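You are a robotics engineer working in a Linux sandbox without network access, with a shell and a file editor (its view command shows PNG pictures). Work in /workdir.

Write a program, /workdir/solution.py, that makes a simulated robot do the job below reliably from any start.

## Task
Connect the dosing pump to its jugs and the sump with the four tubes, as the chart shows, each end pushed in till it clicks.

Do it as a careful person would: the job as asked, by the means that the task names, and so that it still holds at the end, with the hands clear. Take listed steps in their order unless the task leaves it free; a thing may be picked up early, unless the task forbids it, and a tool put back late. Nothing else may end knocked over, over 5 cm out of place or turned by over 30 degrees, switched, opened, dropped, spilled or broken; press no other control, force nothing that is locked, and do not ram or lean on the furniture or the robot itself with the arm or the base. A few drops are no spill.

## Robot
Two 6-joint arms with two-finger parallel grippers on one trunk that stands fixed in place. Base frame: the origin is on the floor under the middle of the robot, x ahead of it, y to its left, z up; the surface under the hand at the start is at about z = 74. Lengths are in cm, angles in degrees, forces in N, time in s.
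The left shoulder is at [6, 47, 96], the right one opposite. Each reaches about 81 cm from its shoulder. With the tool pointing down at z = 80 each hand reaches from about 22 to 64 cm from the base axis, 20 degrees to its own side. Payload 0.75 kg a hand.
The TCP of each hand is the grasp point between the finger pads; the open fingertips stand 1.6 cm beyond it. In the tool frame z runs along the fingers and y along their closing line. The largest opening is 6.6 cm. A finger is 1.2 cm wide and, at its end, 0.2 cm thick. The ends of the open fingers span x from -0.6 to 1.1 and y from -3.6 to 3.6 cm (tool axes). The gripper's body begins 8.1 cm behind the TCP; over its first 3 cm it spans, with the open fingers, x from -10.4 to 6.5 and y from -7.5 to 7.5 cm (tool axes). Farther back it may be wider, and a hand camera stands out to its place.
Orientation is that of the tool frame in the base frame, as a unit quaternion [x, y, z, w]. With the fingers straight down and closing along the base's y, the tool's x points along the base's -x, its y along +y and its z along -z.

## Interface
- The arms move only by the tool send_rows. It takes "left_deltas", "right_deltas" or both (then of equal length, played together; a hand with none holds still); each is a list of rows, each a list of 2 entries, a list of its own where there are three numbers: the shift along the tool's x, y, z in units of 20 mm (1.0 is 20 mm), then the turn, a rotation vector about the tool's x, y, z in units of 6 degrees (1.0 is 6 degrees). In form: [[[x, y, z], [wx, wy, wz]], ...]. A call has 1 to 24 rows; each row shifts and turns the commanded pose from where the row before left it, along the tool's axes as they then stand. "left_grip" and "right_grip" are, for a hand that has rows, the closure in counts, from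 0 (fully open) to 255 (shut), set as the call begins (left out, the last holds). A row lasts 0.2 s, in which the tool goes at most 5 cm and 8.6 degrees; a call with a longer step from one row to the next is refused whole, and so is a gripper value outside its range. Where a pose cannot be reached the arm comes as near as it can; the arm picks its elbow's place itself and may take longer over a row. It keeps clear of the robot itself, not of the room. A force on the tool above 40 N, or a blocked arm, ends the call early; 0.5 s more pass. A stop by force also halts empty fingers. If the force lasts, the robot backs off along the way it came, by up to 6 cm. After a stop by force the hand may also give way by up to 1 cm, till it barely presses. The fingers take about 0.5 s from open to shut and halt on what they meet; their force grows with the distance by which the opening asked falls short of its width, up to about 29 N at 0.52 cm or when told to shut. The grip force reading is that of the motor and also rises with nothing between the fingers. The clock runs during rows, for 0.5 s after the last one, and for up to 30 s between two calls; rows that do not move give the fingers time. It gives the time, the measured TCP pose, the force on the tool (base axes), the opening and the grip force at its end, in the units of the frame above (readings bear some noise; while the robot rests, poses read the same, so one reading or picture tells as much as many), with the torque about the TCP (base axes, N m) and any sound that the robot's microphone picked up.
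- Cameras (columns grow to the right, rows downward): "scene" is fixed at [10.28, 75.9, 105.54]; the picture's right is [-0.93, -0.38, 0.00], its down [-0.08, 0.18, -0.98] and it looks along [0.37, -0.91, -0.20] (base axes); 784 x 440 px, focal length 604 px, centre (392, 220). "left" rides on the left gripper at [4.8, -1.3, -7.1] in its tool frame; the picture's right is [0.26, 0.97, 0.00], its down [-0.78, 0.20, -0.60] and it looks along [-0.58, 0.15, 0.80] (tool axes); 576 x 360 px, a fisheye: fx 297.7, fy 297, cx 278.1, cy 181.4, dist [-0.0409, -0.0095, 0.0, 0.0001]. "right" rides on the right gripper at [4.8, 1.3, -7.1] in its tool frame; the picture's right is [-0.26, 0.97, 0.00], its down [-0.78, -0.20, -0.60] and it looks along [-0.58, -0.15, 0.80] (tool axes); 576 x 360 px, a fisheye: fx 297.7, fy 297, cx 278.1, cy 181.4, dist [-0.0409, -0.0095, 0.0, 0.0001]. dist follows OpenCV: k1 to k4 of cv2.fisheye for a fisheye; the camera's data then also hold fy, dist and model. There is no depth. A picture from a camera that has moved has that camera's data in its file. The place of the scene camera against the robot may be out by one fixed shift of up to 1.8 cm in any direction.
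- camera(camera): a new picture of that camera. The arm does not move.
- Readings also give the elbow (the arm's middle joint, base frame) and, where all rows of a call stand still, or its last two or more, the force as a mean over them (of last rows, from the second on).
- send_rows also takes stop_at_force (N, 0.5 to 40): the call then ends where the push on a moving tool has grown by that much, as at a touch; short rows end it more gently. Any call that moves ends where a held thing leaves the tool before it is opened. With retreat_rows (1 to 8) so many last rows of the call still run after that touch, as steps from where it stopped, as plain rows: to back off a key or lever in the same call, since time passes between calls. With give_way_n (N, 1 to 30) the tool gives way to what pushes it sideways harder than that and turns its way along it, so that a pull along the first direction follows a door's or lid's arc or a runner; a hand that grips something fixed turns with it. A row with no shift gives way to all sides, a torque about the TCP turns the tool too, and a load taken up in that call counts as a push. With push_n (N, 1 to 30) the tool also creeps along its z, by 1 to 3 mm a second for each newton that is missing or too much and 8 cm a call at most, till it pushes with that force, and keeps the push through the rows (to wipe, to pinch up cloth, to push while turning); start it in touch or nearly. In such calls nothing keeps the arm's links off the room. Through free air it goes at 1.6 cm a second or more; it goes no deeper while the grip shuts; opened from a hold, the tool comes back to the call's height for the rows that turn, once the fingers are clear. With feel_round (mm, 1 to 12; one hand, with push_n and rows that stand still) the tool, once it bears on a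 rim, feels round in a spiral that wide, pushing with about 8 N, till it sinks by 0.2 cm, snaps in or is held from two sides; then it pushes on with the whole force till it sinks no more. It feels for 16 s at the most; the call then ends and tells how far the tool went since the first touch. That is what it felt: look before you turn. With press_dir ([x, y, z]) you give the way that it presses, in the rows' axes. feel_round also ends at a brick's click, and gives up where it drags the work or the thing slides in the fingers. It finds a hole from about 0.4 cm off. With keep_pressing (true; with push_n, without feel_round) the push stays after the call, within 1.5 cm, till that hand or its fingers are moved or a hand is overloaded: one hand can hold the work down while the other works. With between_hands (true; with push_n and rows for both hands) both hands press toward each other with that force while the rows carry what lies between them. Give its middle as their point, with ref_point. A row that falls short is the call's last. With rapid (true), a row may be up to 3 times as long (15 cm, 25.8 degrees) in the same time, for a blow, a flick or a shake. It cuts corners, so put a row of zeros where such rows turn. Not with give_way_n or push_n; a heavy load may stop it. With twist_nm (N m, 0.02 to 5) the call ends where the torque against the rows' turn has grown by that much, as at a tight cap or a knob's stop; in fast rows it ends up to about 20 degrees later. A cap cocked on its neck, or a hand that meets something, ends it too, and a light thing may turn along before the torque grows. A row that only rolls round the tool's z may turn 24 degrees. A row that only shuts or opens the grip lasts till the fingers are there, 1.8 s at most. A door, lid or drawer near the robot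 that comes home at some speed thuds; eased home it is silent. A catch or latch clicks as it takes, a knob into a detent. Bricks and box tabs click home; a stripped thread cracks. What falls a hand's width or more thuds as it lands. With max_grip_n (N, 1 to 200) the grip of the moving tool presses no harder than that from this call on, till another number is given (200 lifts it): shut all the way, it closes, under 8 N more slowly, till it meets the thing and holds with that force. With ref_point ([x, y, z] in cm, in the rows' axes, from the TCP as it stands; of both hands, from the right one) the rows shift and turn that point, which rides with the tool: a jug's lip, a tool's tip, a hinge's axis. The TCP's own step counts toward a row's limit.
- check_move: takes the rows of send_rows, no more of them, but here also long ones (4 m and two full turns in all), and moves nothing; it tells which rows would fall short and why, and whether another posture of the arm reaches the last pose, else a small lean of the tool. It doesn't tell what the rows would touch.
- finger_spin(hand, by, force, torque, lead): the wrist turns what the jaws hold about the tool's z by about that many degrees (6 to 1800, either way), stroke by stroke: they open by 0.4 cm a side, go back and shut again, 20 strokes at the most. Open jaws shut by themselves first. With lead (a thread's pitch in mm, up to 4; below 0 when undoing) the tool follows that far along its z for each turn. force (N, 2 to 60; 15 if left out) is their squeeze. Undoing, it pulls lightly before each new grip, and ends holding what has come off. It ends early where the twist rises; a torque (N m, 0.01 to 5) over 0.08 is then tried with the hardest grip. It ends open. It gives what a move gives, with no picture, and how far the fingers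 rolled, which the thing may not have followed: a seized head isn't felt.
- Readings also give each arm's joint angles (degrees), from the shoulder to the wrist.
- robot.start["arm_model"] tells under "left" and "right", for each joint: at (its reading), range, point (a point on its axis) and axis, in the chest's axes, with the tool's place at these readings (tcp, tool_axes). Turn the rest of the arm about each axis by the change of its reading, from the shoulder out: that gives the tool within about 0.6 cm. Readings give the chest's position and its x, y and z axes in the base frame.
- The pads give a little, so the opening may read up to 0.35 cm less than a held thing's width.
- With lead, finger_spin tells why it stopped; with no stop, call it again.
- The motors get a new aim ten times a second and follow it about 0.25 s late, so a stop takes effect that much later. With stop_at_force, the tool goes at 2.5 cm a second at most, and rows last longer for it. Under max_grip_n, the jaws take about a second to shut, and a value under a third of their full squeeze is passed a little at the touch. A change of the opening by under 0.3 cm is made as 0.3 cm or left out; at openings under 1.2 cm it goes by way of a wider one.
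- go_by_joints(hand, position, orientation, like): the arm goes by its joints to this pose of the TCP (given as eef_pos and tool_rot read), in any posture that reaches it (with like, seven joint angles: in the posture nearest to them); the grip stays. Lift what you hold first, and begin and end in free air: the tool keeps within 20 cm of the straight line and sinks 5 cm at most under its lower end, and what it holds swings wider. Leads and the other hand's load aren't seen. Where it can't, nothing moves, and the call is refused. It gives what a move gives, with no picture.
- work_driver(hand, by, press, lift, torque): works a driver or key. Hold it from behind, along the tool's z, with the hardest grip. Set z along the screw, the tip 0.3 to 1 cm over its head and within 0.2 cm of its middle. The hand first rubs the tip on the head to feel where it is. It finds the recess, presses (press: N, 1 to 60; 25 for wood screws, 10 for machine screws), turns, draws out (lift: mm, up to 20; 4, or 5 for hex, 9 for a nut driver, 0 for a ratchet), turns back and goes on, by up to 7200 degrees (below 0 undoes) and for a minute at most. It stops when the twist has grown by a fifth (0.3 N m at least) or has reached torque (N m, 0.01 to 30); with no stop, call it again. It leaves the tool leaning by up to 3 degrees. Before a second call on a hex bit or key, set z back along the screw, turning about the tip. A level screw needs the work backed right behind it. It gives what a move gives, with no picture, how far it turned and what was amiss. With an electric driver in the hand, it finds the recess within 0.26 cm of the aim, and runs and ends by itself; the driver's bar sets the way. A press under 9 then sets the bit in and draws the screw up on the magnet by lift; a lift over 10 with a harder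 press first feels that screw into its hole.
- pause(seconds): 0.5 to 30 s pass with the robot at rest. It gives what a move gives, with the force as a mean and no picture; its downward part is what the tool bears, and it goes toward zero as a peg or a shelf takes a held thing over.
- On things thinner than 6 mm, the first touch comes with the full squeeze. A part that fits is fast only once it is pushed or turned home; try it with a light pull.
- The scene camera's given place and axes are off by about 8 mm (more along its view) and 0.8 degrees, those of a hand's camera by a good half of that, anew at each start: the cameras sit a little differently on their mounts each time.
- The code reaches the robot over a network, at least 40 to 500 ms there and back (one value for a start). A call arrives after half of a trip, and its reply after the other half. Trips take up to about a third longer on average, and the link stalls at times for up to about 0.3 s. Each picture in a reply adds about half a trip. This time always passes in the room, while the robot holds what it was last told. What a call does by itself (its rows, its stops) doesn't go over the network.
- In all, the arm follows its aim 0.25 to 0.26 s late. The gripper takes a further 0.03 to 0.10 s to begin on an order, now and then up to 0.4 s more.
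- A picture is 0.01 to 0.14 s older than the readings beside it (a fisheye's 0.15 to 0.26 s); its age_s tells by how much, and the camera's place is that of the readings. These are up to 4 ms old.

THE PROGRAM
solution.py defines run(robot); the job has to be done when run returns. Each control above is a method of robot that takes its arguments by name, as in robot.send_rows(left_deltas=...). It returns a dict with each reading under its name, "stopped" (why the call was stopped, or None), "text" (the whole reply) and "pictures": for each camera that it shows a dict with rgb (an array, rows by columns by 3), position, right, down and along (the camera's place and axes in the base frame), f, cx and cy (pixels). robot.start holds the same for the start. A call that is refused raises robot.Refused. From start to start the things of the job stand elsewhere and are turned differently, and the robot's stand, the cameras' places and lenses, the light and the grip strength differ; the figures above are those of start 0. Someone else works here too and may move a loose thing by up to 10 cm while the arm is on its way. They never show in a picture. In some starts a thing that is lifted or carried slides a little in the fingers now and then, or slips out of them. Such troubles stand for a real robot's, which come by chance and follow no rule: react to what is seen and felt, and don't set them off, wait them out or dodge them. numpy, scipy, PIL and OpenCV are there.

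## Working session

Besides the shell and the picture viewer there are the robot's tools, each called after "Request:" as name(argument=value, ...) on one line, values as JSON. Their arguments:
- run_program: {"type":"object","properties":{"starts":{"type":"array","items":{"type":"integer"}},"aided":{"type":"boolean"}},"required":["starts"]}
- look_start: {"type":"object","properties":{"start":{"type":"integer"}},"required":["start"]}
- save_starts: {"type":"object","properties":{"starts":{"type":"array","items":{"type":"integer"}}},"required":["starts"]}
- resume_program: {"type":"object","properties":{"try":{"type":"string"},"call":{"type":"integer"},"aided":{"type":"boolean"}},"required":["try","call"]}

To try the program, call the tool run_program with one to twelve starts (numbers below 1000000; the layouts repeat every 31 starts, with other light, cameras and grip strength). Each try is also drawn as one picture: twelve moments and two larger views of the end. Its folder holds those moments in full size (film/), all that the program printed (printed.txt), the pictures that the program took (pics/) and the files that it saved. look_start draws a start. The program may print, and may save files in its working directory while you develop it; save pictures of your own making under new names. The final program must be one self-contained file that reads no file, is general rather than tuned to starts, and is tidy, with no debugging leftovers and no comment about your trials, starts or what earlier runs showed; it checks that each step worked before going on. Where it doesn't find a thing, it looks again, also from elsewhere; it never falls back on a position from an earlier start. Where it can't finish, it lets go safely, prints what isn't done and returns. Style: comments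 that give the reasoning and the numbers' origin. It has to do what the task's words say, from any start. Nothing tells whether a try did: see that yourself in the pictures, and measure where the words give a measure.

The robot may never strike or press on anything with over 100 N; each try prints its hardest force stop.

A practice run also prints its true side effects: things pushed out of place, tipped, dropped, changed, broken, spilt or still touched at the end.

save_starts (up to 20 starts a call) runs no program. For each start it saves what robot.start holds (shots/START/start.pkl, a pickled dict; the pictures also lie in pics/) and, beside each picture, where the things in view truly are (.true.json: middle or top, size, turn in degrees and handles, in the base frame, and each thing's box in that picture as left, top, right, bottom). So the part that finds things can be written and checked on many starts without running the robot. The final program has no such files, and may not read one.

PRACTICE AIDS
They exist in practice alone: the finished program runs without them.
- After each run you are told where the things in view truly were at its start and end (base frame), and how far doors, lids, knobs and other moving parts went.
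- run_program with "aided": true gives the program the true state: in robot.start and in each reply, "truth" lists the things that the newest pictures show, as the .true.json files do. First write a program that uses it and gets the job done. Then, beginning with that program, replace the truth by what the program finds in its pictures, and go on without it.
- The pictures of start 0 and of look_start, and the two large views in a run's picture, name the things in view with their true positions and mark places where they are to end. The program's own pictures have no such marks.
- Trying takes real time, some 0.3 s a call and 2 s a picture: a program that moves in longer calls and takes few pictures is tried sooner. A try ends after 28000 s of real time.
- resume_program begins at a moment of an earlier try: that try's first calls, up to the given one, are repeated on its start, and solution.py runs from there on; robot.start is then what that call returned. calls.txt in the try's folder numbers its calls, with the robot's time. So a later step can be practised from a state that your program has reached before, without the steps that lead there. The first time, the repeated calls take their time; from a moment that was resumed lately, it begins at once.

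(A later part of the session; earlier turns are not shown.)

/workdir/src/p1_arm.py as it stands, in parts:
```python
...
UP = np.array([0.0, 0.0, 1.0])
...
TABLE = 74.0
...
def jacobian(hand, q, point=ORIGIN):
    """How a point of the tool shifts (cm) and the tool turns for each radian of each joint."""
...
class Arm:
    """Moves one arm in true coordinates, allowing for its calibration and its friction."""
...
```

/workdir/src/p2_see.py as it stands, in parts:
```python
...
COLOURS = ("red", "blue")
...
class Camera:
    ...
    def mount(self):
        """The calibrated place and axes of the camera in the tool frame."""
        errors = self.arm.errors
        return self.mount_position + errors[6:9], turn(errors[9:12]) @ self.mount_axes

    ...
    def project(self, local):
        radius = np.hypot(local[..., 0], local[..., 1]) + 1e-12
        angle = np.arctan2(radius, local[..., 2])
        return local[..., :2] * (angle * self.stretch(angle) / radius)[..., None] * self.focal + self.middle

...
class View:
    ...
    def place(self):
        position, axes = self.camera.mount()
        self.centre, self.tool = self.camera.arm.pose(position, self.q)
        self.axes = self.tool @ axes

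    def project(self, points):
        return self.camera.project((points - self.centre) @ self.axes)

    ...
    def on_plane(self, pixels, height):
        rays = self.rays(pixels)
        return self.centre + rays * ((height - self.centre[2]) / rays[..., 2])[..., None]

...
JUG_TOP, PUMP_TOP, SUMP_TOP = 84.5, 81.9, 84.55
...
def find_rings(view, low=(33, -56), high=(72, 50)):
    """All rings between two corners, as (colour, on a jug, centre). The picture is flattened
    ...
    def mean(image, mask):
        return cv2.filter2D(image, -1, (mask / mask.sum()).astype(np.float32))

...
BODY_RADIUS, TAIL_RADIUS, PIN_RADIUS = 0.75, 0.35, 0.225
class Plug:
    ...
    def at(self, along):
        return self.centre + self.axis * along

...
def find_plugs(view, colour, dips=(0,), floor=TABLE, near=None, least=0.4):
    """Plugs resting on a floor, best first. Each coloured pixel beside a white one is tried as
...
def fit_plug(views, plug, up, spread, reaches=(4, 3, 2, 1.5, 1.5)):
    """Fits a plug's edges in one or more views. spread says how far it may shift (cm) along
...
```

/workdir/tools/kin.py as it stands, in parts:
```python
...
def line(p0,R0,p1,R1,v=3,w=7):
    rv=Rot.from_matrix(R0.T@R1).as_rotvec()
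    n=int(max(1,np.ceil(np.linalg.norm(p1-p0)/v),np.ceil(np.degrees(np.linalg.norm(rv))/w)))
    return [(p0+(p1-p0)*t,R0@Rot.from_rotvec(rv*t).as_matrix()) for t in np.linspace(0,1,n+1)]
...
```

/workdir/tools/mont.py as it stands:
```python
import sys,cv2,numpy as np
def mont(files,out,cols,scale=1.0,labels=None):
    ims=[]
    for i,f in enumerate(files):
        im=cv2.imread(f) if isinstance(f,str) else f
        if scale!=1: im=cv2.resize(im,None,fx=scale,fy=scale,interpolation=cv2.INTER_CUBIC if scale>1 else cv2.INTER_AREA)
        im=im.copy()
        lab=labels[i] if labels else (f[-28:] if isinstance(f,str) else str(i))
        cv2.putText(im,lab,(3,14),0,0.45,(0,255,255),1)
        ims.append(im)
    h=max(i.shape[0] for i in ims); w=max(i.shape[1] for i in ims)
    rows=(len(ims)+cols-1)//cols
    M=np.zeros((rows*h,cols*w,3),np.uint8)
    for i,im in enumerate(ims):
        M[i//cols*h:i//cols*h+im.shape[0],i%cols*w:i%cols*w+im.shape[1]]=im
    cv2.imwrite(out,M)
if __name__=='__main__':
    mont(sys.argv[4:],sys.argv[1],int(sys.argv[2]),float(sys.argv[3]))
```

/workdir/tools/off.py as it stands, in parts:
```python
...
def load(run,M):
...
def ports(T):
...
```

View /workdir/v/a.png

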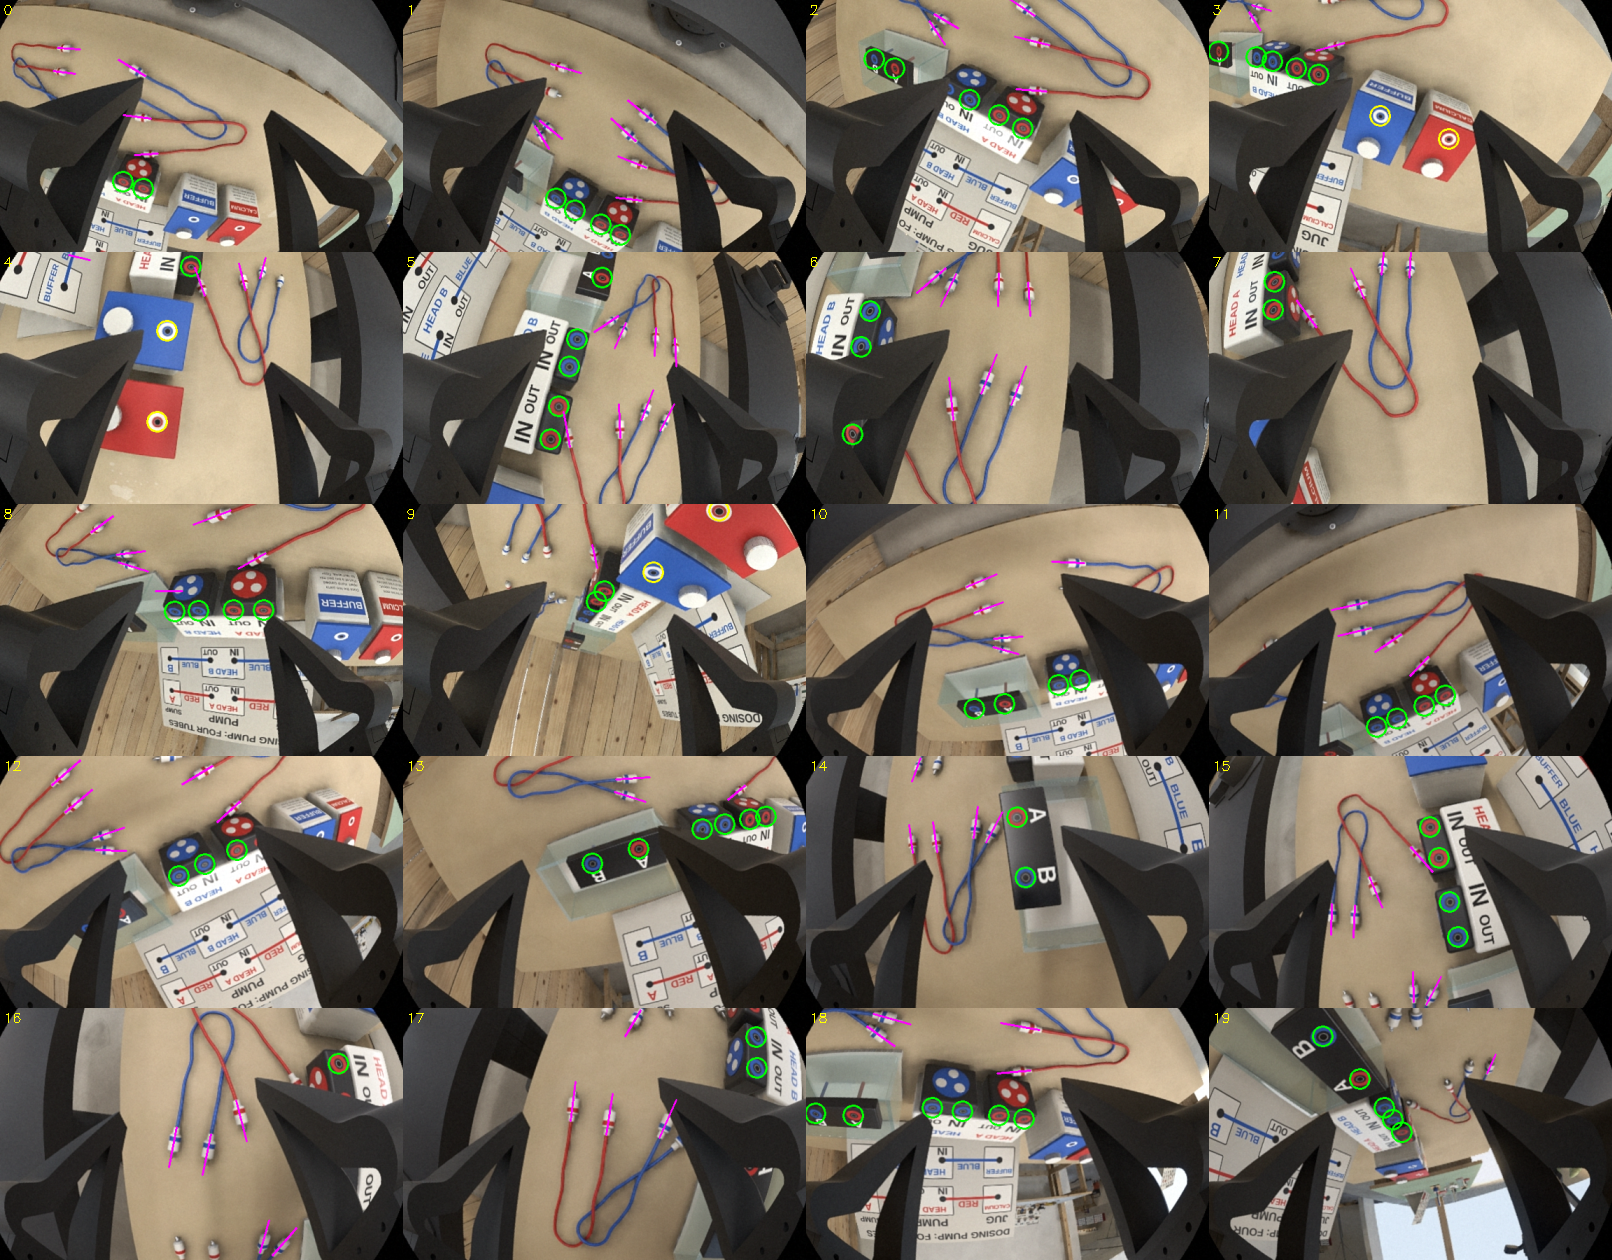

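```bash
cd /workdir; cat tools/dev.py tools/dev2.py; cat runs/017_start0/printed.txt | head -40; cd tools; cat > t8.py <<'E'
from off import *
import p2_see as M
for s in (32,36,37,44,46,54,57,58):
    A,C,V,T=load('018_start%d'%s,M)
    from collections import Counter
    print(s,Counter(t['name'] for t in T))
print(T[:3]); print([t for t in T if 'plug' in t['name']][:2])
E
python3 t8.py; nproc
```

```text
import pickle,numpy as np
from kin import *
from vis0 import unit
g,X=pickle.load(open('/workdir/v/cal.pkl','rb'))
CAL={(s,h):X[2*i+j] for i,s in enumerate([0,1,3,4]) for j,h in enumerate(['left','right'])}
UP=np.radians([.3,.35,.55,.3,.1,.3]);DN=np.radians([.3,1.05,.55,.3,.3,.3])
LOG=[];PICS=[]
class DArm(Arm):
    def __init__(s,robot,h,start):
        super().__init__(robot,h);x=CAL[start,h];s.off=np.radians(x[:6]);s.b=x[18:];s.T={}
    def send(s,P,grip=None,**k):
        r=super().send(P,grip,**k)
        LOG.append((s.h,ik(s.h,s.p,s.R,joints(r,s.h)),s.q(),r[s.h+'_wrist_force'],r[s.h+'_moment'],k,r['stopped']));return r
    def q(s):
        q=joints(s.r,s.h);q2=ik(s.h,*pose(s.r,s.h),q);return q if q2 is None else (q+q2)/2
    def true(s): p,R=fk(s.h,s.q()+s.off);return p+s.b,R
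    def want(s,p,R,near=None): return ik(s.h,np.array(p)-s.b,R,s.q() if near is None else near)-s.off
    def qc(s): return ik(s.h,s.p,s.R,s.q())
    def to(s,p,R,v=3,**k):
        q=s.want(p,R);d=q-s.q();return s.go(*fk(s.h,q+np.where(d>0,UP,-DN)*np.clip(abs(d)/.003,0,1)),v=v,hold=1,**k)
    def fine(s,p,R,n=4,tol=.1):
        for i in range(n):
            e=s.true()[0]-p
            if np.linalg.norm(e)<tol: break
            q=s.want(p,R);d=q-s.q();c=s.qc()
            c=np.where(abs(d)<.001,c,q+np.where(d>0,np.maximum(UP,c-s.q()),np.minimum(-DN,c-s.q())))
            s.go(*fk(s.h,c),hold=1)
        e=s.true()[0]-p;print(' fine',i,e,np.degrees(Rot.from_matrix(s.true()[1]@R.T).as_rotvec()))
    def shot(s,tag='',cam=None):
        c=s.robot.camera(camera=cam or s.h);PICS.append(dict(h=cam or s.h,tag=tag,pic=c['pictures'][cam or s.h],r={k:v for k,v in s.r.items() if k not in('pictures','text','truth','arm_model')},truth=c.get('truth')));return c.get('truth')
def save(): pickle.dump((LOG,PICS),open('data.pkl','wb'))
def plugs(T,col):
    out=[]
    ends=[np.array(t['corners'][i]) for t in T if t['name']==col+' dosing tube' for i in (0,-1)]
    for t in T:
        if t['name']==col+' tube plug':
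            c=np.array(t['centre']);out.append((c,t['tilt'],t['yaw']))
    return out
def ports(T):
    P={}
    for t in T:
        n=t['name'];c=np.array(t['centre'])
        if 'yaw' not in t: continue
        f=lambda x,y,z:np.r_[(c+Rz(np.radians(t['yaw']+90))@[x,y,0])[:2],z]
        if 'jug' in n: P[n[:3]]=f(-3,0,84.5)
        if 'pump' in n: P.update(Ai=f(-3.6,6.9,81.9),Ao=f(-3.6,2.7,81.9),Bi=f(-3.6,-2.7,81.9),Bo=f(-3.6,-6.9,81.9))
        if 'sump' in n: P.update(SA=f(-4.5,5.2,84.55),SB=f(-4.5,-1.2,84.55))
    return P
GP=np.array([0.02,0,1.0])
def frame(d,n,a):
    """tool axes: plug axis d, n the perpendicular way the fingers point"""
    a=np.radians(a);x=d*np.cos(a)-n*np.sin(a);z=d*np.sin(a)+n*np.cos(a);return np.c_[x,np.cross(z,x),z]
def short(r,h): return ' | '.join(l for l in r['text'].split('\n') if not any(l.startswith(k) for k in ('left_','right_','chest','clock','left joints','right joints')))+f" F={r[h+'_wrist_force']} w={r[h+'_grip_width']} stop={r['stopped']}"
def qfit(r,h):
    q=joints(r,h);p,R=pose(r,h);p0,R0=fk(h,q);J=jac(h,q);J[:3]*=100
    e=np.r_[p-p0,Rot.from_matrix(R@R0.T).as_rotvec()];W=np.r_[[1/.005]*3,[1/.0007]*3]
    A=np.r_[J*W[:,None],np.eye(6)/.0005];return q+np.linalg.lstsq(A,np.r_[e*W,np.zeros(6)],rcond=None)[0]
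import pickle,numpy as np
from arm import *
from dev import CAL,plugs,ports
PICS=[]
def mk(robot,h,start):
    x=CAL[start,h];return Arm2(robot,h,np.radians(x[:6]),x[18:])
def shot(A,tag='',cam=None):
    cam=cam or A.h;c=A.robot.camera(camera=cam)
    PICS.append(dict(h=cam,tag=tag,pic=c['pictures'][cam],q=A.q.copy(),r={k:v for k,v in A.r.items() if k not in('pictures','text','truth','arm_model')},truth=c.get('truth')));pickle.dump(([],PICS),open('data.pkl','wb'));return c.get('truth')
def extra(A): return ' | '.join(l for l in A.text.split('\n') if l and not any(l.startswith(k) for k in ('left','right','chest','clock')))
GP=np.array([0.02,0,1.0]);dn=np.array([0,0,-1.])
s [ 0.1  -0.14  0.11] [-0.76 -0.89 -0.02] [ 0.3   0.87  0.51  0.33 -0.28  0.36] [ 1.11 -0.15  5.83] [ 1.07 -0.56 -2.6 ] [(array([-0.1 ,  0.05,  2.  ]), 1)] 
4 [ 0.13 -0.14  0.01] [-0.69 -0.37  0.25] [-0.22  1.15  0.27  1.34 -0.16 -0.61] [-1.87  0.06  7.78] [ 1.44 -0.67 -4.6 ] [(array([-0.1 ,  0.05,  1.9 ]), 0)] 
6 [ 0.13 -0.15 -0.1 ] [-0.71 -0.25  0.32] [-0.21  1.34  0.48  1.66 -0.29 -0.47] [ 0.9   0.5  11.02] [ 2.14 -0.97 -6.34] [(array([-0.1 ,  0.05,  1.8 ]), 0)] 
8 [ 0.12 -0.13 -0.19] [-0.63 -0.16  0.25] [-0.23  1.57  0.73  1.8  -0.51 -0.34] [-1.03  0.45 13.75] [ 1.98 -0.88 -8.43] [(array([-0.1 ,  0.05,  1.7 ]), 0)] 
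10 [ 0.13 -0.14 -0.25] [-0.66 -0.08  0.29] [-0.23  1.81  0.94  2.1  -0.67 -0.2 ] [-0.59  0.91 16.01] [  1.79  -0.75 -10.54] [(array([-0.1 ,  0.05,  1.7 ]), 0)] 
13 [ 0.13 -0.14 -0.29] [-0.6  -0.11  0.31] [-0.21  2.23  1.15  2.48 -0.78 -0.15] [ 3.45  0.23 18.81] [  2.08  -1.   -13.94] [(array([-0.1 ,  0.05,  1.6 ]), 0)] 
16 [ 0.12 -0.13 -0.67] [-0.38  0.14  0.5 ] [-0.16  2.24  1.35  2.9  -0.61 -0.07] [ 1.72 -1.89 17.22] [  0.02   0.16 -13.58] [(array([-0.1 ,  0.05,  1.2 ]), 0)] heard: snap
19 [ 0.14 -0.13 -0.67] [-0.35 -0.01  0.44] [-0.14  3.06  1.61  3.11 -0.98  0.3 ] [-0.31 -0.73 23.56] [  2.32  -1.38 -20.59] [(array([-0.1 ,  0.05,  1.2 ]), 0)] 
22 [ 0.14 -0.12 -0.69] [-0.36 -0.04  0.39] [-0.15  3.41  1.83  3.54 -1.15  0.22] [ 1.49 -0.28 28.18] [  2.38  -1.4  -23.57] [(array([-0.1 ,  0.05,  1.2 ]), 0)] 
25 [ 0.15 -0.12 -0.71] [-0.36 -0.03  0.42] [-0.15  3.75  2.07  4.   -1.29  0.23] [ 2.52 -0.21 31.68] [  2.23  -1.31 -26.41] [(array([-0.1 ,  0.05,  1.2 ]), 0)] 
28 [ 0.14 -0.1  -0.77] [-0.33 -0.06  0.31] [-0.17  4.04  2.32  4.38 -1.46  0.12] [-1.04 -1.36 32.99] [  1.93  -1.12 -28.92] [(array([-0.1 ,  0.05,  1.2 ]), 0)] 
32 Counter({'red tube plug': 4, 'blue tube plug': 4, 'red dosing tube': 2, 'blue dosing tube': 2, 'nano sump': 1, 'buffer jug': 1, 'twin dosing pump': 1, 'calcium jug': 1, 'tubing chart': 1})
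36 Counter({'red tube plug': 4, 'blue tube plug': 4, 'red dosing tube': 2, 'blue dosing tube': 2, 'buffer jug': 1, 'nano sump': 1, 'calcium jug': 1, 'twin dosing pump': 1, 'tubing chart': 1})
37 Counter({'red tube plug': 4, 'blue tube plug': 4, 'red dosing tube': 2, 'blue dosing tube': 2, 'nano sump': 1, 'calcium jug': 1, 'buffer jug': 1, 'twin dosing pump': 1, 'tubing chart': 1})
44 Counter({'red tube plug': 4, 'blue tube plug': 4, 'red dosing tube': 2, 'blue dosing tube': 2, 'nano sump': 1, 'twin dosing pump': 1, 'buffer jug': 1, 'calcium jug': 1, 'tubing chart': 1})
46 Counter({'red tube plug': 4, 'blue tube plug': 4, 'red dosing tube': 2, 'blue dosing tube': 2, 'buffer jug': 1, 'twin dosing pump': 1, 'nano sump': 1, 'calcium jug': 1, 'tubing chart': 1})
54 Counter({'red tube plug': 4, 'blue tube plug': 4, 'red dosing tube': 2, 'blue dosing tube': 2, 'nano sump': 1, 'twin dosing pump': 1, 'buffer jug': 1, 'calcium jug': 1, 'tubing chart': 1})
57 Counter({'red tube plug': 4, 'blue tube plug': 4, 'red dosing tube': 2, 'blue dosing tube': 2, 'buffer jug': 1, 'nano sump': 1, 'calcium jug': 1, 'twin dosing pump': 1, 'tubing chart': 1})
58 Counter({'red tube plug': 4, 'blue tube plug': 4, 'red dosing tube': 2, 'blue dosing tube': 2, 'nano sump': 1, 'buffer jug': 1, 'twin dosing pump': 1, 'calcium jug': 1, 'tubing chart': 1})
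[{'name': 'red dosing tube', 'centre': [39.8, 7.1, 74.4], 'corners': [[42.5, -2.3, 74.8], [41.3, 14.8, 74.2], [37.4, 14.7, 74.2], [37.9, -2.5, 74.8]], 'top_z': 74.8}, {'name': 'red tube plug', 'centre': [38.0, -4.4, 74.8], 'size': [1.5, 1.5, 4.2], 'yaw': 5.0, 'tilt': 90, 'foot_top_z': [74.0, 75.5]}, {'name': 'red tube plug', 'centre': [42.6, -4.2, 74.8], 'size': [1.5, 1.5, 4.2], 'yaw': -180.0, 'tilt': 90, 'foot_top_z': [74.0, 75.5]}]
[{'name': 'red tube plug', 'centre': [38.0, -4.4, 74.8], 'size': [1.5, 1.5, 4.2], 'yaw': 5.0, 'tilt': 90, 'foot_top_z': [74.0, 75.5]}, {'name': 'red tube plug', 'centre': [42.6, -4.2, 74.8], 'size': [1.5, 1.5, 4.2], 'yaw': -180.0, 'tilt': 90, 'foot_top_z': [74.0, 75.5]}]
2
```

```bash
cd /workdir; cat > src/p3_map.py <<'E'
from p2_see import *  # PART

# ---------------------------------------------------------------------------------------
# Calibration: the rings and plugs, seen from many poses, show each arm's errors
# ---------------------------------------------------------------------------------------

# Expected sizes of Arm.errors: the hand lies 2 to 6 degrees from its reading, mostly through
# the wrist joints, and a camera sits about 4 mm and half a degree off on its mount.
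ERROR_SPREAD = np.r_[np.radians([1.0, 0.7, 0.7, 3.0, 2.0, 2.0]), [0.3] * 3, np.radians([0.4] * 3), [0.3] * 3]


class Mark:
    """A ring or a lying plug as a point in the room, with the pixels at which views saw it."""

    def __init__(self, kind, colour, centre, height, height_spread, view, axis=None):
        self.kind, self.colour, self.axis = kind, colour, axis
        self.height, self.height_spread = height, height_spread
        self.sightings = [(view, view.project(centre))]
        self.centre = view.on_plane(self.sightings[0][1], height)


def find_marks(view):
    marks = []
    for colour, on_jug, centre in find_rings(view):
        kind, height, spread = ("jug", JUG_TOP, 0.05) if on_jug else ("port", (PUMP_TOP + SUMP_TOP) / 2, 1.5)
        marks.append(Mark(kind, colour, centre, height, spread, view))
    for colour in COLOURS:
        for plug in find_plugs(view, colour):
            plug = fit_plug([view], plug, UP, (1, 1, 0.01, 15, 1), (2, 1.5, 1.5))
            if plug.score > 0.55:
                marks.append(Mark("plug", colour, plug.centre, TABLE + BODY_RADIUS, 0.1, view, plug.axis))
    return marks


class Calibration:
    """A bundle adjustment of both arms' errors and all marks, grown view by view."""

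    def __init__(self, arms):
        self.arms, self.views, self.marks = list(arms), [], []
        self.covariance = np.diag(np.tile(ERROR_SPREAD, 2) ** 2)

    def linearise(self, view, indices):
        """Where marks should appear in a view, how that changes with the unknowns, and how
        many pixels a sighting may be off: a third of a pixel and half a millimetre."""
        arm = view.camera.arm
        points = np.array([self.marks[i].centre for i in indices])
        slopes = view.slopes(points)
        motion = np.zeros((6, 15))
        motion[:, :6] = jacobian(arm.hand, view.q + arm.errors[:6], view.camera.mount()[0])
        motion[:3, 6:9], motion[3:, 9:12], motion[:3, 12:] = view.tool, view.tool, np.eye(3)
        rows = np.zeros((len(points), 2, 30 + 3 * len(self.marks)))
        first = 15 * self.arms.index(arm)
        for row, index, point, slope in zip(rows, indices, points, slopes):
            row[:, first:first + 15] = -slope @ (motion[:3] + np.cross(motion[3:].T, point - view.centre).T)
            row[:, 30 + 3 * index:33 + 3 * index] = slope
        noise = np.hypot(0.35, 0.05 * view.camera.focal[0] / np.linalg.norm(points - view.centre, axis=1))
        return view.project(points), rows, noise * [1.5 if self.marks[i].kind == "plug" else 1 for i in indices]

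    def match(self, view, seen):
        """Pairs new sightings with known marks. Like things lie closer together than the pose
        is known at first, so whole sets of pairs are weighed: each pair in turn starts a set,
        and every pair taken narrows down where the others must be."""
        pairs = [(i, j) for i, new in enumerate(seen) for j, old in enumerate(self.marks)
                 if (new.kind, new.colour) == (old.kind, old.colour)
                 and (new.axis is None or new.axis @ old.axis > 0.9)
                 and np.linalg.norm(new.centre - old.centre) < 9]
        if not pairs:
            return {}
        expected, rows, noise = self.linearise(view, [j for _, j in pairs])
        rows = rows.reshape(2 * len(pairs), -1)
        all_misses = (np.array([seen[i].sightings[0][1] for i, _ in pairs]) - expected).ravel()
        all_spread = rows @ self.covariance @ rows.T + np.diag(np.repeat(1.5 * noise, 2) ** 2)
        best = 0, {}
        for k in range(len(pairs)):
            misses, spread, total, chosen = all_misses, all_spread, 0, {}

            def gain(n):
                # Log odds against a new mark, which could turn up anywhere in 300 x 300 pixels.
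                part, miss = spread[2 * n:2 * n + 2, 2 * n:2 * n + 2], misses[2 * n:2 * n + 2]
                return np.log(300 ** 2 / (2 * np.pi * np.sqrt(np.linalg.det(part)))) - miss @ np.linalg.solve(part, miss) / 2

            while k is not None:
                total += gain(k)
                chosen[pairs[k][0]] = pairs[k][1]
                part = slice(2 * k, 2 * k + 2)
                pull = spread[:, part] @ np.linalg.inv(spread[part, part])
                misses, spread = misses - pull @ misses[part], spread - pull @ spread[part]
                gains = {n: gain(n) for n, (i, j) in enumerate(pairs) if i not in chosen and j not in chosen.values()}
                k = max(gains, key=gains.get) if gains and max(gains.values()) > 0 else None
            if total > best[0]:
                best = total, chosen
        return best[1]

    def add(self, view):
        view.place()
        seen = find_marks(view)
        chosen = self.match(view, seen)
        for i, mark in enumerate(seen):
            if i in chosen:
                self.marks[chosen[i]].sightings += mark.sightings
            else:
                self.marks.append(mark)
        self.views.append(view)
        self.solve()

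    def solve(self):
        """Returns the median miss of the sightings, in units of their noise."""
        for _ in range(3):
            size = 30 + 3 * len(self.marks)
            weight = np.r_[np.tile(ERROR_SPREAD, 2), [s for m in self.marks for s in (30, 30, m.height_spread)]] ** -2.0
            away = np.r_[self.arms[0].errors, self.arms[1].errors,
                         [s for m in self.marks for s in (0, 0, m.centre[2] - m.height)]]
            matrix, right, sizes = np.diag(weight), -weight * away, [0.0]
            for view in self.views:
                seen = [(i, pixel) for i, m in enumerate(self.marks) for v, pixel in m.sightings if v is view]
                if seen:
                    expected, rows, noise = self.linearise(view, [i for i, _ in seen])
                    misses = np.array([pixel for _, pixel in seen]) - expected
                    sizes += list(np.linalg.norm(misses, axis=1) / noise)
                    trust = np.repeat(1 / (noise ** 2 + (misses ** 2).sum(1) / 9), 2)
                    rows = rows.reshape(-1, size)
                    matrix += rows.T @ (rows * trust[:, None])
                    right += rows.T @ (trust * misses.ravel())
            self.covariance = np.linalg.inv(matrix)
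            step = self.covariance @ right
            for arm, change in zip(self.arms, step[:30].reshape(2, 15)):
                arm.errors = arm.errors + change
            for mark, change in zip(self.marks, step[30:].reshape(-1, 3)):
                mark.centre = mark.centre + change
            for view in self.views:
                view.place()
        return np.median(sizes)

    def finish(self):
        """Once the heights tell the pump's rings from the sump's, those heights are known exactly."""
        for mark in self.marks:
            if mark.kind == "port" and len(mark.sightings) > 1:
                mark.kind, mark.height = min(("pump", PUMP_TOP), ("sump", SUMP_TOP),
                                             key=lambda top: abs(top[1] - mark.centre[2]))
                mark.height_spread = 0.05
        self.solve()
        return self.solve()
E
cd tools; cat > t8.py <<'E'
from off import *
import p3_map as M,time
out={}
for s in map(int,sys.argv[1:]):
    A,C,V,T=load('018_start%d'%s,M);t=time.time()
    c=M.Calibration(A.values())
    for v in V: c.add(v)
    med=c.finish()
    P=ports(T);pl=[np.array(t['centre']) for t in T if 'plug' in t['name']]
    print(s,'med %.2f t %.1f'%(med,time.time()-t),len(c.marks),'single',[(m.kind,*np.round(m.centre[:2])) for m in c.marks if len(m.sightings)<2].__repr__().replace('np.float64',''))
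    E=[]
    for m in c.marks:
        if len(m.sightings)<2: continue
        if m.kind=='plug': q=m.centre+.6*m.axis;d=min(pl,key=lambda p:np.linalg.norm(p-q));e=q-d
        else: d=min(P.values(),key=lambda p:np.linalg.norm(p-m.centre));e=m.centre-d
        E.append((m.kind,len(m.sightings),e))
    for k in ('jug','pump','sump','plug'):
        e=np.array([x[2] for x in E if x[0]==k]);print('  ',k,[x[1] for x in E if x[0]==k],e.mean(0),e.std(0))
    for a in A.values(): print('  ',np.degrees(a.errors[:6]),a.errors[6:9],np.degrees(a.errors[9:12]),a.errors[12:])
    out[s]={h:a.errors for h,a in A.items()}
sd=np.sqrt(np.diag(c.covariance))[:15];print(np.degrees(sd[:6]),sd[6:9],np.degrees(sd[9:12]),sd[12:])
pickle.dump(out,open('../v/err.pkl','wb'))
E
python3 t8.py 32 36 37 44 46 54 57 58
```

```text
32 med 0.47 t 8.3 16 single []
   jug [3, 4] [ 0.22 -0.62  0.03] [0.05 0.04 0.  ]
   pump [14, 16, 14, 15] [-0.11 -0.66  0.01] [0.07 0.01 0.01]
   sump [7, 5] [-0.32 -0.73 -0.03] [0.01 0.   0.01]
   plug [14, 14, 8, 7, 13, 11, 13, 14] [-0.2  -0.56 -0.07] [0.06 0.12 0.03]
   [ 1.17 -0.16  0.04 -5.31 -1.32 -2.03] [ 0.31 -0.48 -0.19] [ 0.59  0.01 -0.02] [ 0.04  0.21 -0.05]
   [-0.44 -0.09  0.48 -0.54  0.83  2.39] [-0.29  0.22  0.28] [-0.24  0.02  0.05] [-0.04 -0.21  0.06]
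36 med 0.45 t 7.9 14 single [('port', (43.0), (-40.0))]
   jug [10, 9] [ 0.12  0.25 -0.02] [0.04 0.02 0.  ]
   pump [11, 13, 3, 6] [0.27 0.26 0.01] [0.04 0.   0.  ]
   sump [2] [ 0.48  0.37 -0.  ] [0. 0. 0.]
   plug [9, 10, 6, 7, 6, 4] [ 0.21  0.16 -0.06] [0.1  0.06 0.02]
   [0.4  0.16 0.2  0.04 0.22 2.08] [-0.06  0.08 -0.05] [ 0.35 -0.51  0.07] [0.03 0.07 0.02]
   [ 0.17  0.05  0.17  1.4  -2.33 -1.67] [-0.06 -0.31  0.32] [-0.29 -0.21 -0.02] [-0.03 -0.07 -0.11]
37 med 0.44 t 7.9 17 single [('plug', (29.0), (-29.0)), ('port', (52.0), (-35.0)), ('plug', (51.0), (-16.0)), ('port', (51.0), (16.0))]
   jug [4, 6] [-0.23  0.03  0.01] [0.06 0.02 0.  ]
   pump [13, 14, 8, 7] [-0.16  0.09  0.02] [0.03 0.02 0.01]
   sump [] nan nan
   plug [13, 11, 8, 7, 9, 9, 2] [-0.11  0.03 -0.1 ] [0.05 0.08 0.03]
   [ 0.99 -0.33  0.38 -1.99  1.08  2.  ] [ 0.31 -0.26 -0.46] [-0.25 -0.23  0.11] [ 0.08 -0.11 -0.06]
   [ 0.41 -0.17  0.08 -0.87 -0.08  0.19] [-0.1   0.38  0.5 ] [-0.42 -0.21 -0.05] [-0.08  0.11 -0.3 ]
44 med 0.36 t 7.5 16 single []
   jug [2, 5] [0.17 0.56 0.  ] [0.06 0.02 0.01]
   pump [14, 13, 14, 16] [0.4  0.53 0.02] [0.04 0.01 0.01]
   sump [9, 4] [0.48 0.53 0.01] [0.01 0.01 0.01]
   plug [15, 14, 9, 11, 7, 10, 9, 12] [ 0.4   0.44 -0.1 ] [0.04 0.04 0.03]
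   [ 0.29 -0.11 -0.21  0.64  0.58  3.45] [-0.11  0.06  0.56] [0.01 0.02 0.13] [-0.04  0.13 -0.28]
   [-1.03  0.05 -0.71  4.34 -0.64 -1.15] [-0.32 -0.02 -0.02] [ 0.17 -0.16 -0.06] [ 0.04 -0.13 -0.1 ]
46 med 0.37 t 7.6 16 single [('jug', (61.0), (29.0))]
   jug [4] [-0.07  0.24  0.03] [0. 0. 0.]
   pump [15, 15, 15, 15] [-0.07  0.25  0.01] [0.   0.01 0.  ]
   sump [7, 5] [ 0.05  0.31 -0.04] [0.   0.01 0.01]
   plug [5, 8, 11, 12, 12, 10, 6, 13] [-0.04  0.24 -0.04] [0.07 0.03 0.02]
   [-0.83  0.28 -0.24  3.67  0.86 -0.94] [ 0.61  0.46 -0.62] [-0.29 -0.45 -0.13] [-0.01 -0.32 -0.22]
   [ 0.59  0.29  0.02 -1.4  -0.47  0.59] [ 0.16  0.12 -0.08] [-0.21 -0.09  0.01] [0.01 0.32 0.05]
54 med 0.34 t 8.1 16 single []
   jug [3, 6] [0.09 0.28 0.  ] [0.04 0.01 0.01]
   pump [14, 16, 14, 13] [0.15 0.31 0.01] [0.   0.01 0.  ]
   sump [11, 10] [ 0.28  0.23 -0.  ] [0. 0. 0.]
   plug [7, 8, 11, 9, 12, 8, 9, 11] [ 0.19  0.21 -0.08] [0.05 0.03 0.02]
   [-0.83 -0.13  0.35  3.21 -0.74 -2.17] [ 1.06 -0.18 -0.32] [ 0.33 -0.3  -0.1 ] [-0.06 -0.   -0.09]
   [-0.28  0.14 -0.27  1.37 -0.38 -0.8 ] [-0.06  0.14 -0.07] [ 0.   -0.15 -0.06] [0.06 0.   0.02]
57 med 0.67 t 9.1 16 single [('port', (53.0), (-32.0))]
   jug [7, 14] [ 0.42  0.04 -0.04] [0.03 0.02 0.01]
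   pump [14, 13, 9, 9] [0.49 0.08 0.03] [0.06 0.01 0.02]
   sump [2] [0.63 0.03 0.01] [0. 0. 0.]
   plug [10, 8, 11, 11, 15, 9, 8, 10] [ 0.54 -0.01 -0.07] [0.05 0.04 0.03]
   [ 1.44  0.1  -0.48 -4.03 -0.16 -0.61] [-0.41  0.43 -0.21] [ 0.39 -0.65 -0.07] [ 0.09  0.28 -0.39]
   [ 0.12  0.27 -0.76  0.87 -1.25 -1.33] [ 0.14 -0.11  0.9 ] [-0.28 -0.2  -0.03] [-0.09 -0.28 -0.26]
58 med 0.43 t 8.2 16 single []
   jug [4, 8] [-0.29 -0.49  0.01] [0.01 0.01 0.  ]
   pump [15, 13, 15, 16] [-0.4  -0.51  0.01] [0.05 0.01 0.01]
   sump [10, 3] [-0.57 -0.39 -0.04] [0.   0.03 0.01]
   plug [8, 8, 10, 10, 12, 7, 5, 3] [-0.44 -0.37 -0.04] [0.06 0.06 0.03]
   [-0.    0.12 -0.03 -0.86  0.63  2.29] [ 0.37  0.28 -0.08] [0.22 0.23 0.04] [ 0.04 -0.15  0.13]
   [ 0.65 -0.14  0.82 -3.28  0.65 -1.46] [0.01 0.04 0.32] [-0.06 -0.06 -0.06] [-0.04  0.15 -0.07]
[0.25 0.2  0.16 0.04 0.1  0.4 ] [0.05 0.06 0.07] [0.09 0.1  0.39] [0.29 0.22 0.16]/workdir/tools/t8.py:18: RuntimeWarning: Mean of empty slice.
  e=np.array([x[2] for x in E if x[0]==k]);print('  ',k,[x[1] for x in E if x[0]==k],e.mean(0),e.std(0))
numpy/_core/_methods.py:144: RuntimeWarning: invalid value encountered in scalar divide
  ret = ret.dtype.type(ret / rcount)
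numpy/_core/_methods.py:222: RuntimeWarning: Degrees of freedom <= 0 for slice
  ret = _var(a, axis=axis, dtype=dtype, out=out, ddof=ddof,
numpy/_core/_methods.py:180: RuntimeWarning: invalid value encountered in divide
  arrmean = um.true_divide(arrmean, div, out=arrmean,
numpy/_core/_methods.py:214: RuntimeWarning: invalid value encountered in scalar divide
  ret = ret.dtype.type(ret / rcount)
```

```bash
cd /workdir; sed -i 's/\[0.3\] \* 3, np.radians(\[0.4\] \* 3), \[0.3\] \* 3\]/[0.4] * 3, np.radians([0.4] * 3), [0.3] * 3]/' src/p3_map.py; cat > tools/t7.py <<'E'
from off import *
import p2_see as M,cv2,time
from mont import mont
ims=[]
for run in sys.argv[1].split(','):
  A,C,V,T=load(run,M)
  for i in eval(sys.argv[2]):
    v=V[i]
    im=v.rgb[...,::-1].copy();R=M.find_rings(v)
    for col,j,c in R: cv2.circle(im,tuple(map(int,v.project(c))),14,(0,255,255) if j else (0,255,0),1)
    o=[]
    for col in M.COLOURS:
        for p in M.find_plugs(v,col):
            f=M.fit_plug([v],p,M.UP,(1,1,.01,15,1),(2,1.5,1.5));o.append('%.2f/%.2f'%(p.score,f.score))
            cv2.line(im,tuple(map(int,v.project(f.at(2.7)))),tuple(map(int,v.project(f.at(4.5)))),(255,0,255),2)
    print(len(R),o);ims.append(im)
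mont(ims,'v/a.png',3,.9)
E
python3 tools/t7.py 018_start36,018_start37 "[13,14,16,17,18,19]"
```

```text
2 []
4 ['0.78/0.87', '0.63/0.83']
2 ['0.99/0.93']
4 ['0.96/0.90', '0.95/0.94', '0.50/0.46', '0.47/0.51', '0.42/0.48', '0.40/0.56', '0.94/0.90', '0.43/0.44', '0.42/0.44']
3 []
3 ['0.69/0.86', '0.54/0.76']
3 ['0.91/0.89']
4 ['0.70/0.90', '0.60/0.90', '0.93/0.92', '0.86/0.90', '0.60/0.82', '0.58/0.93', '0.43/0.55']
0 ['0.86/0.68', '0.76/0.83', '1.00/0.93', '0.99/0.90']
2 ['1.00/0.87', '0.97/0.90', '0.77/0.85', '0.97/0.93', '0.94/0.89', '0.92/0.93', '0.92/0.85']
4 ['0.87/0.85']
4 ['0.44/0.65']
```

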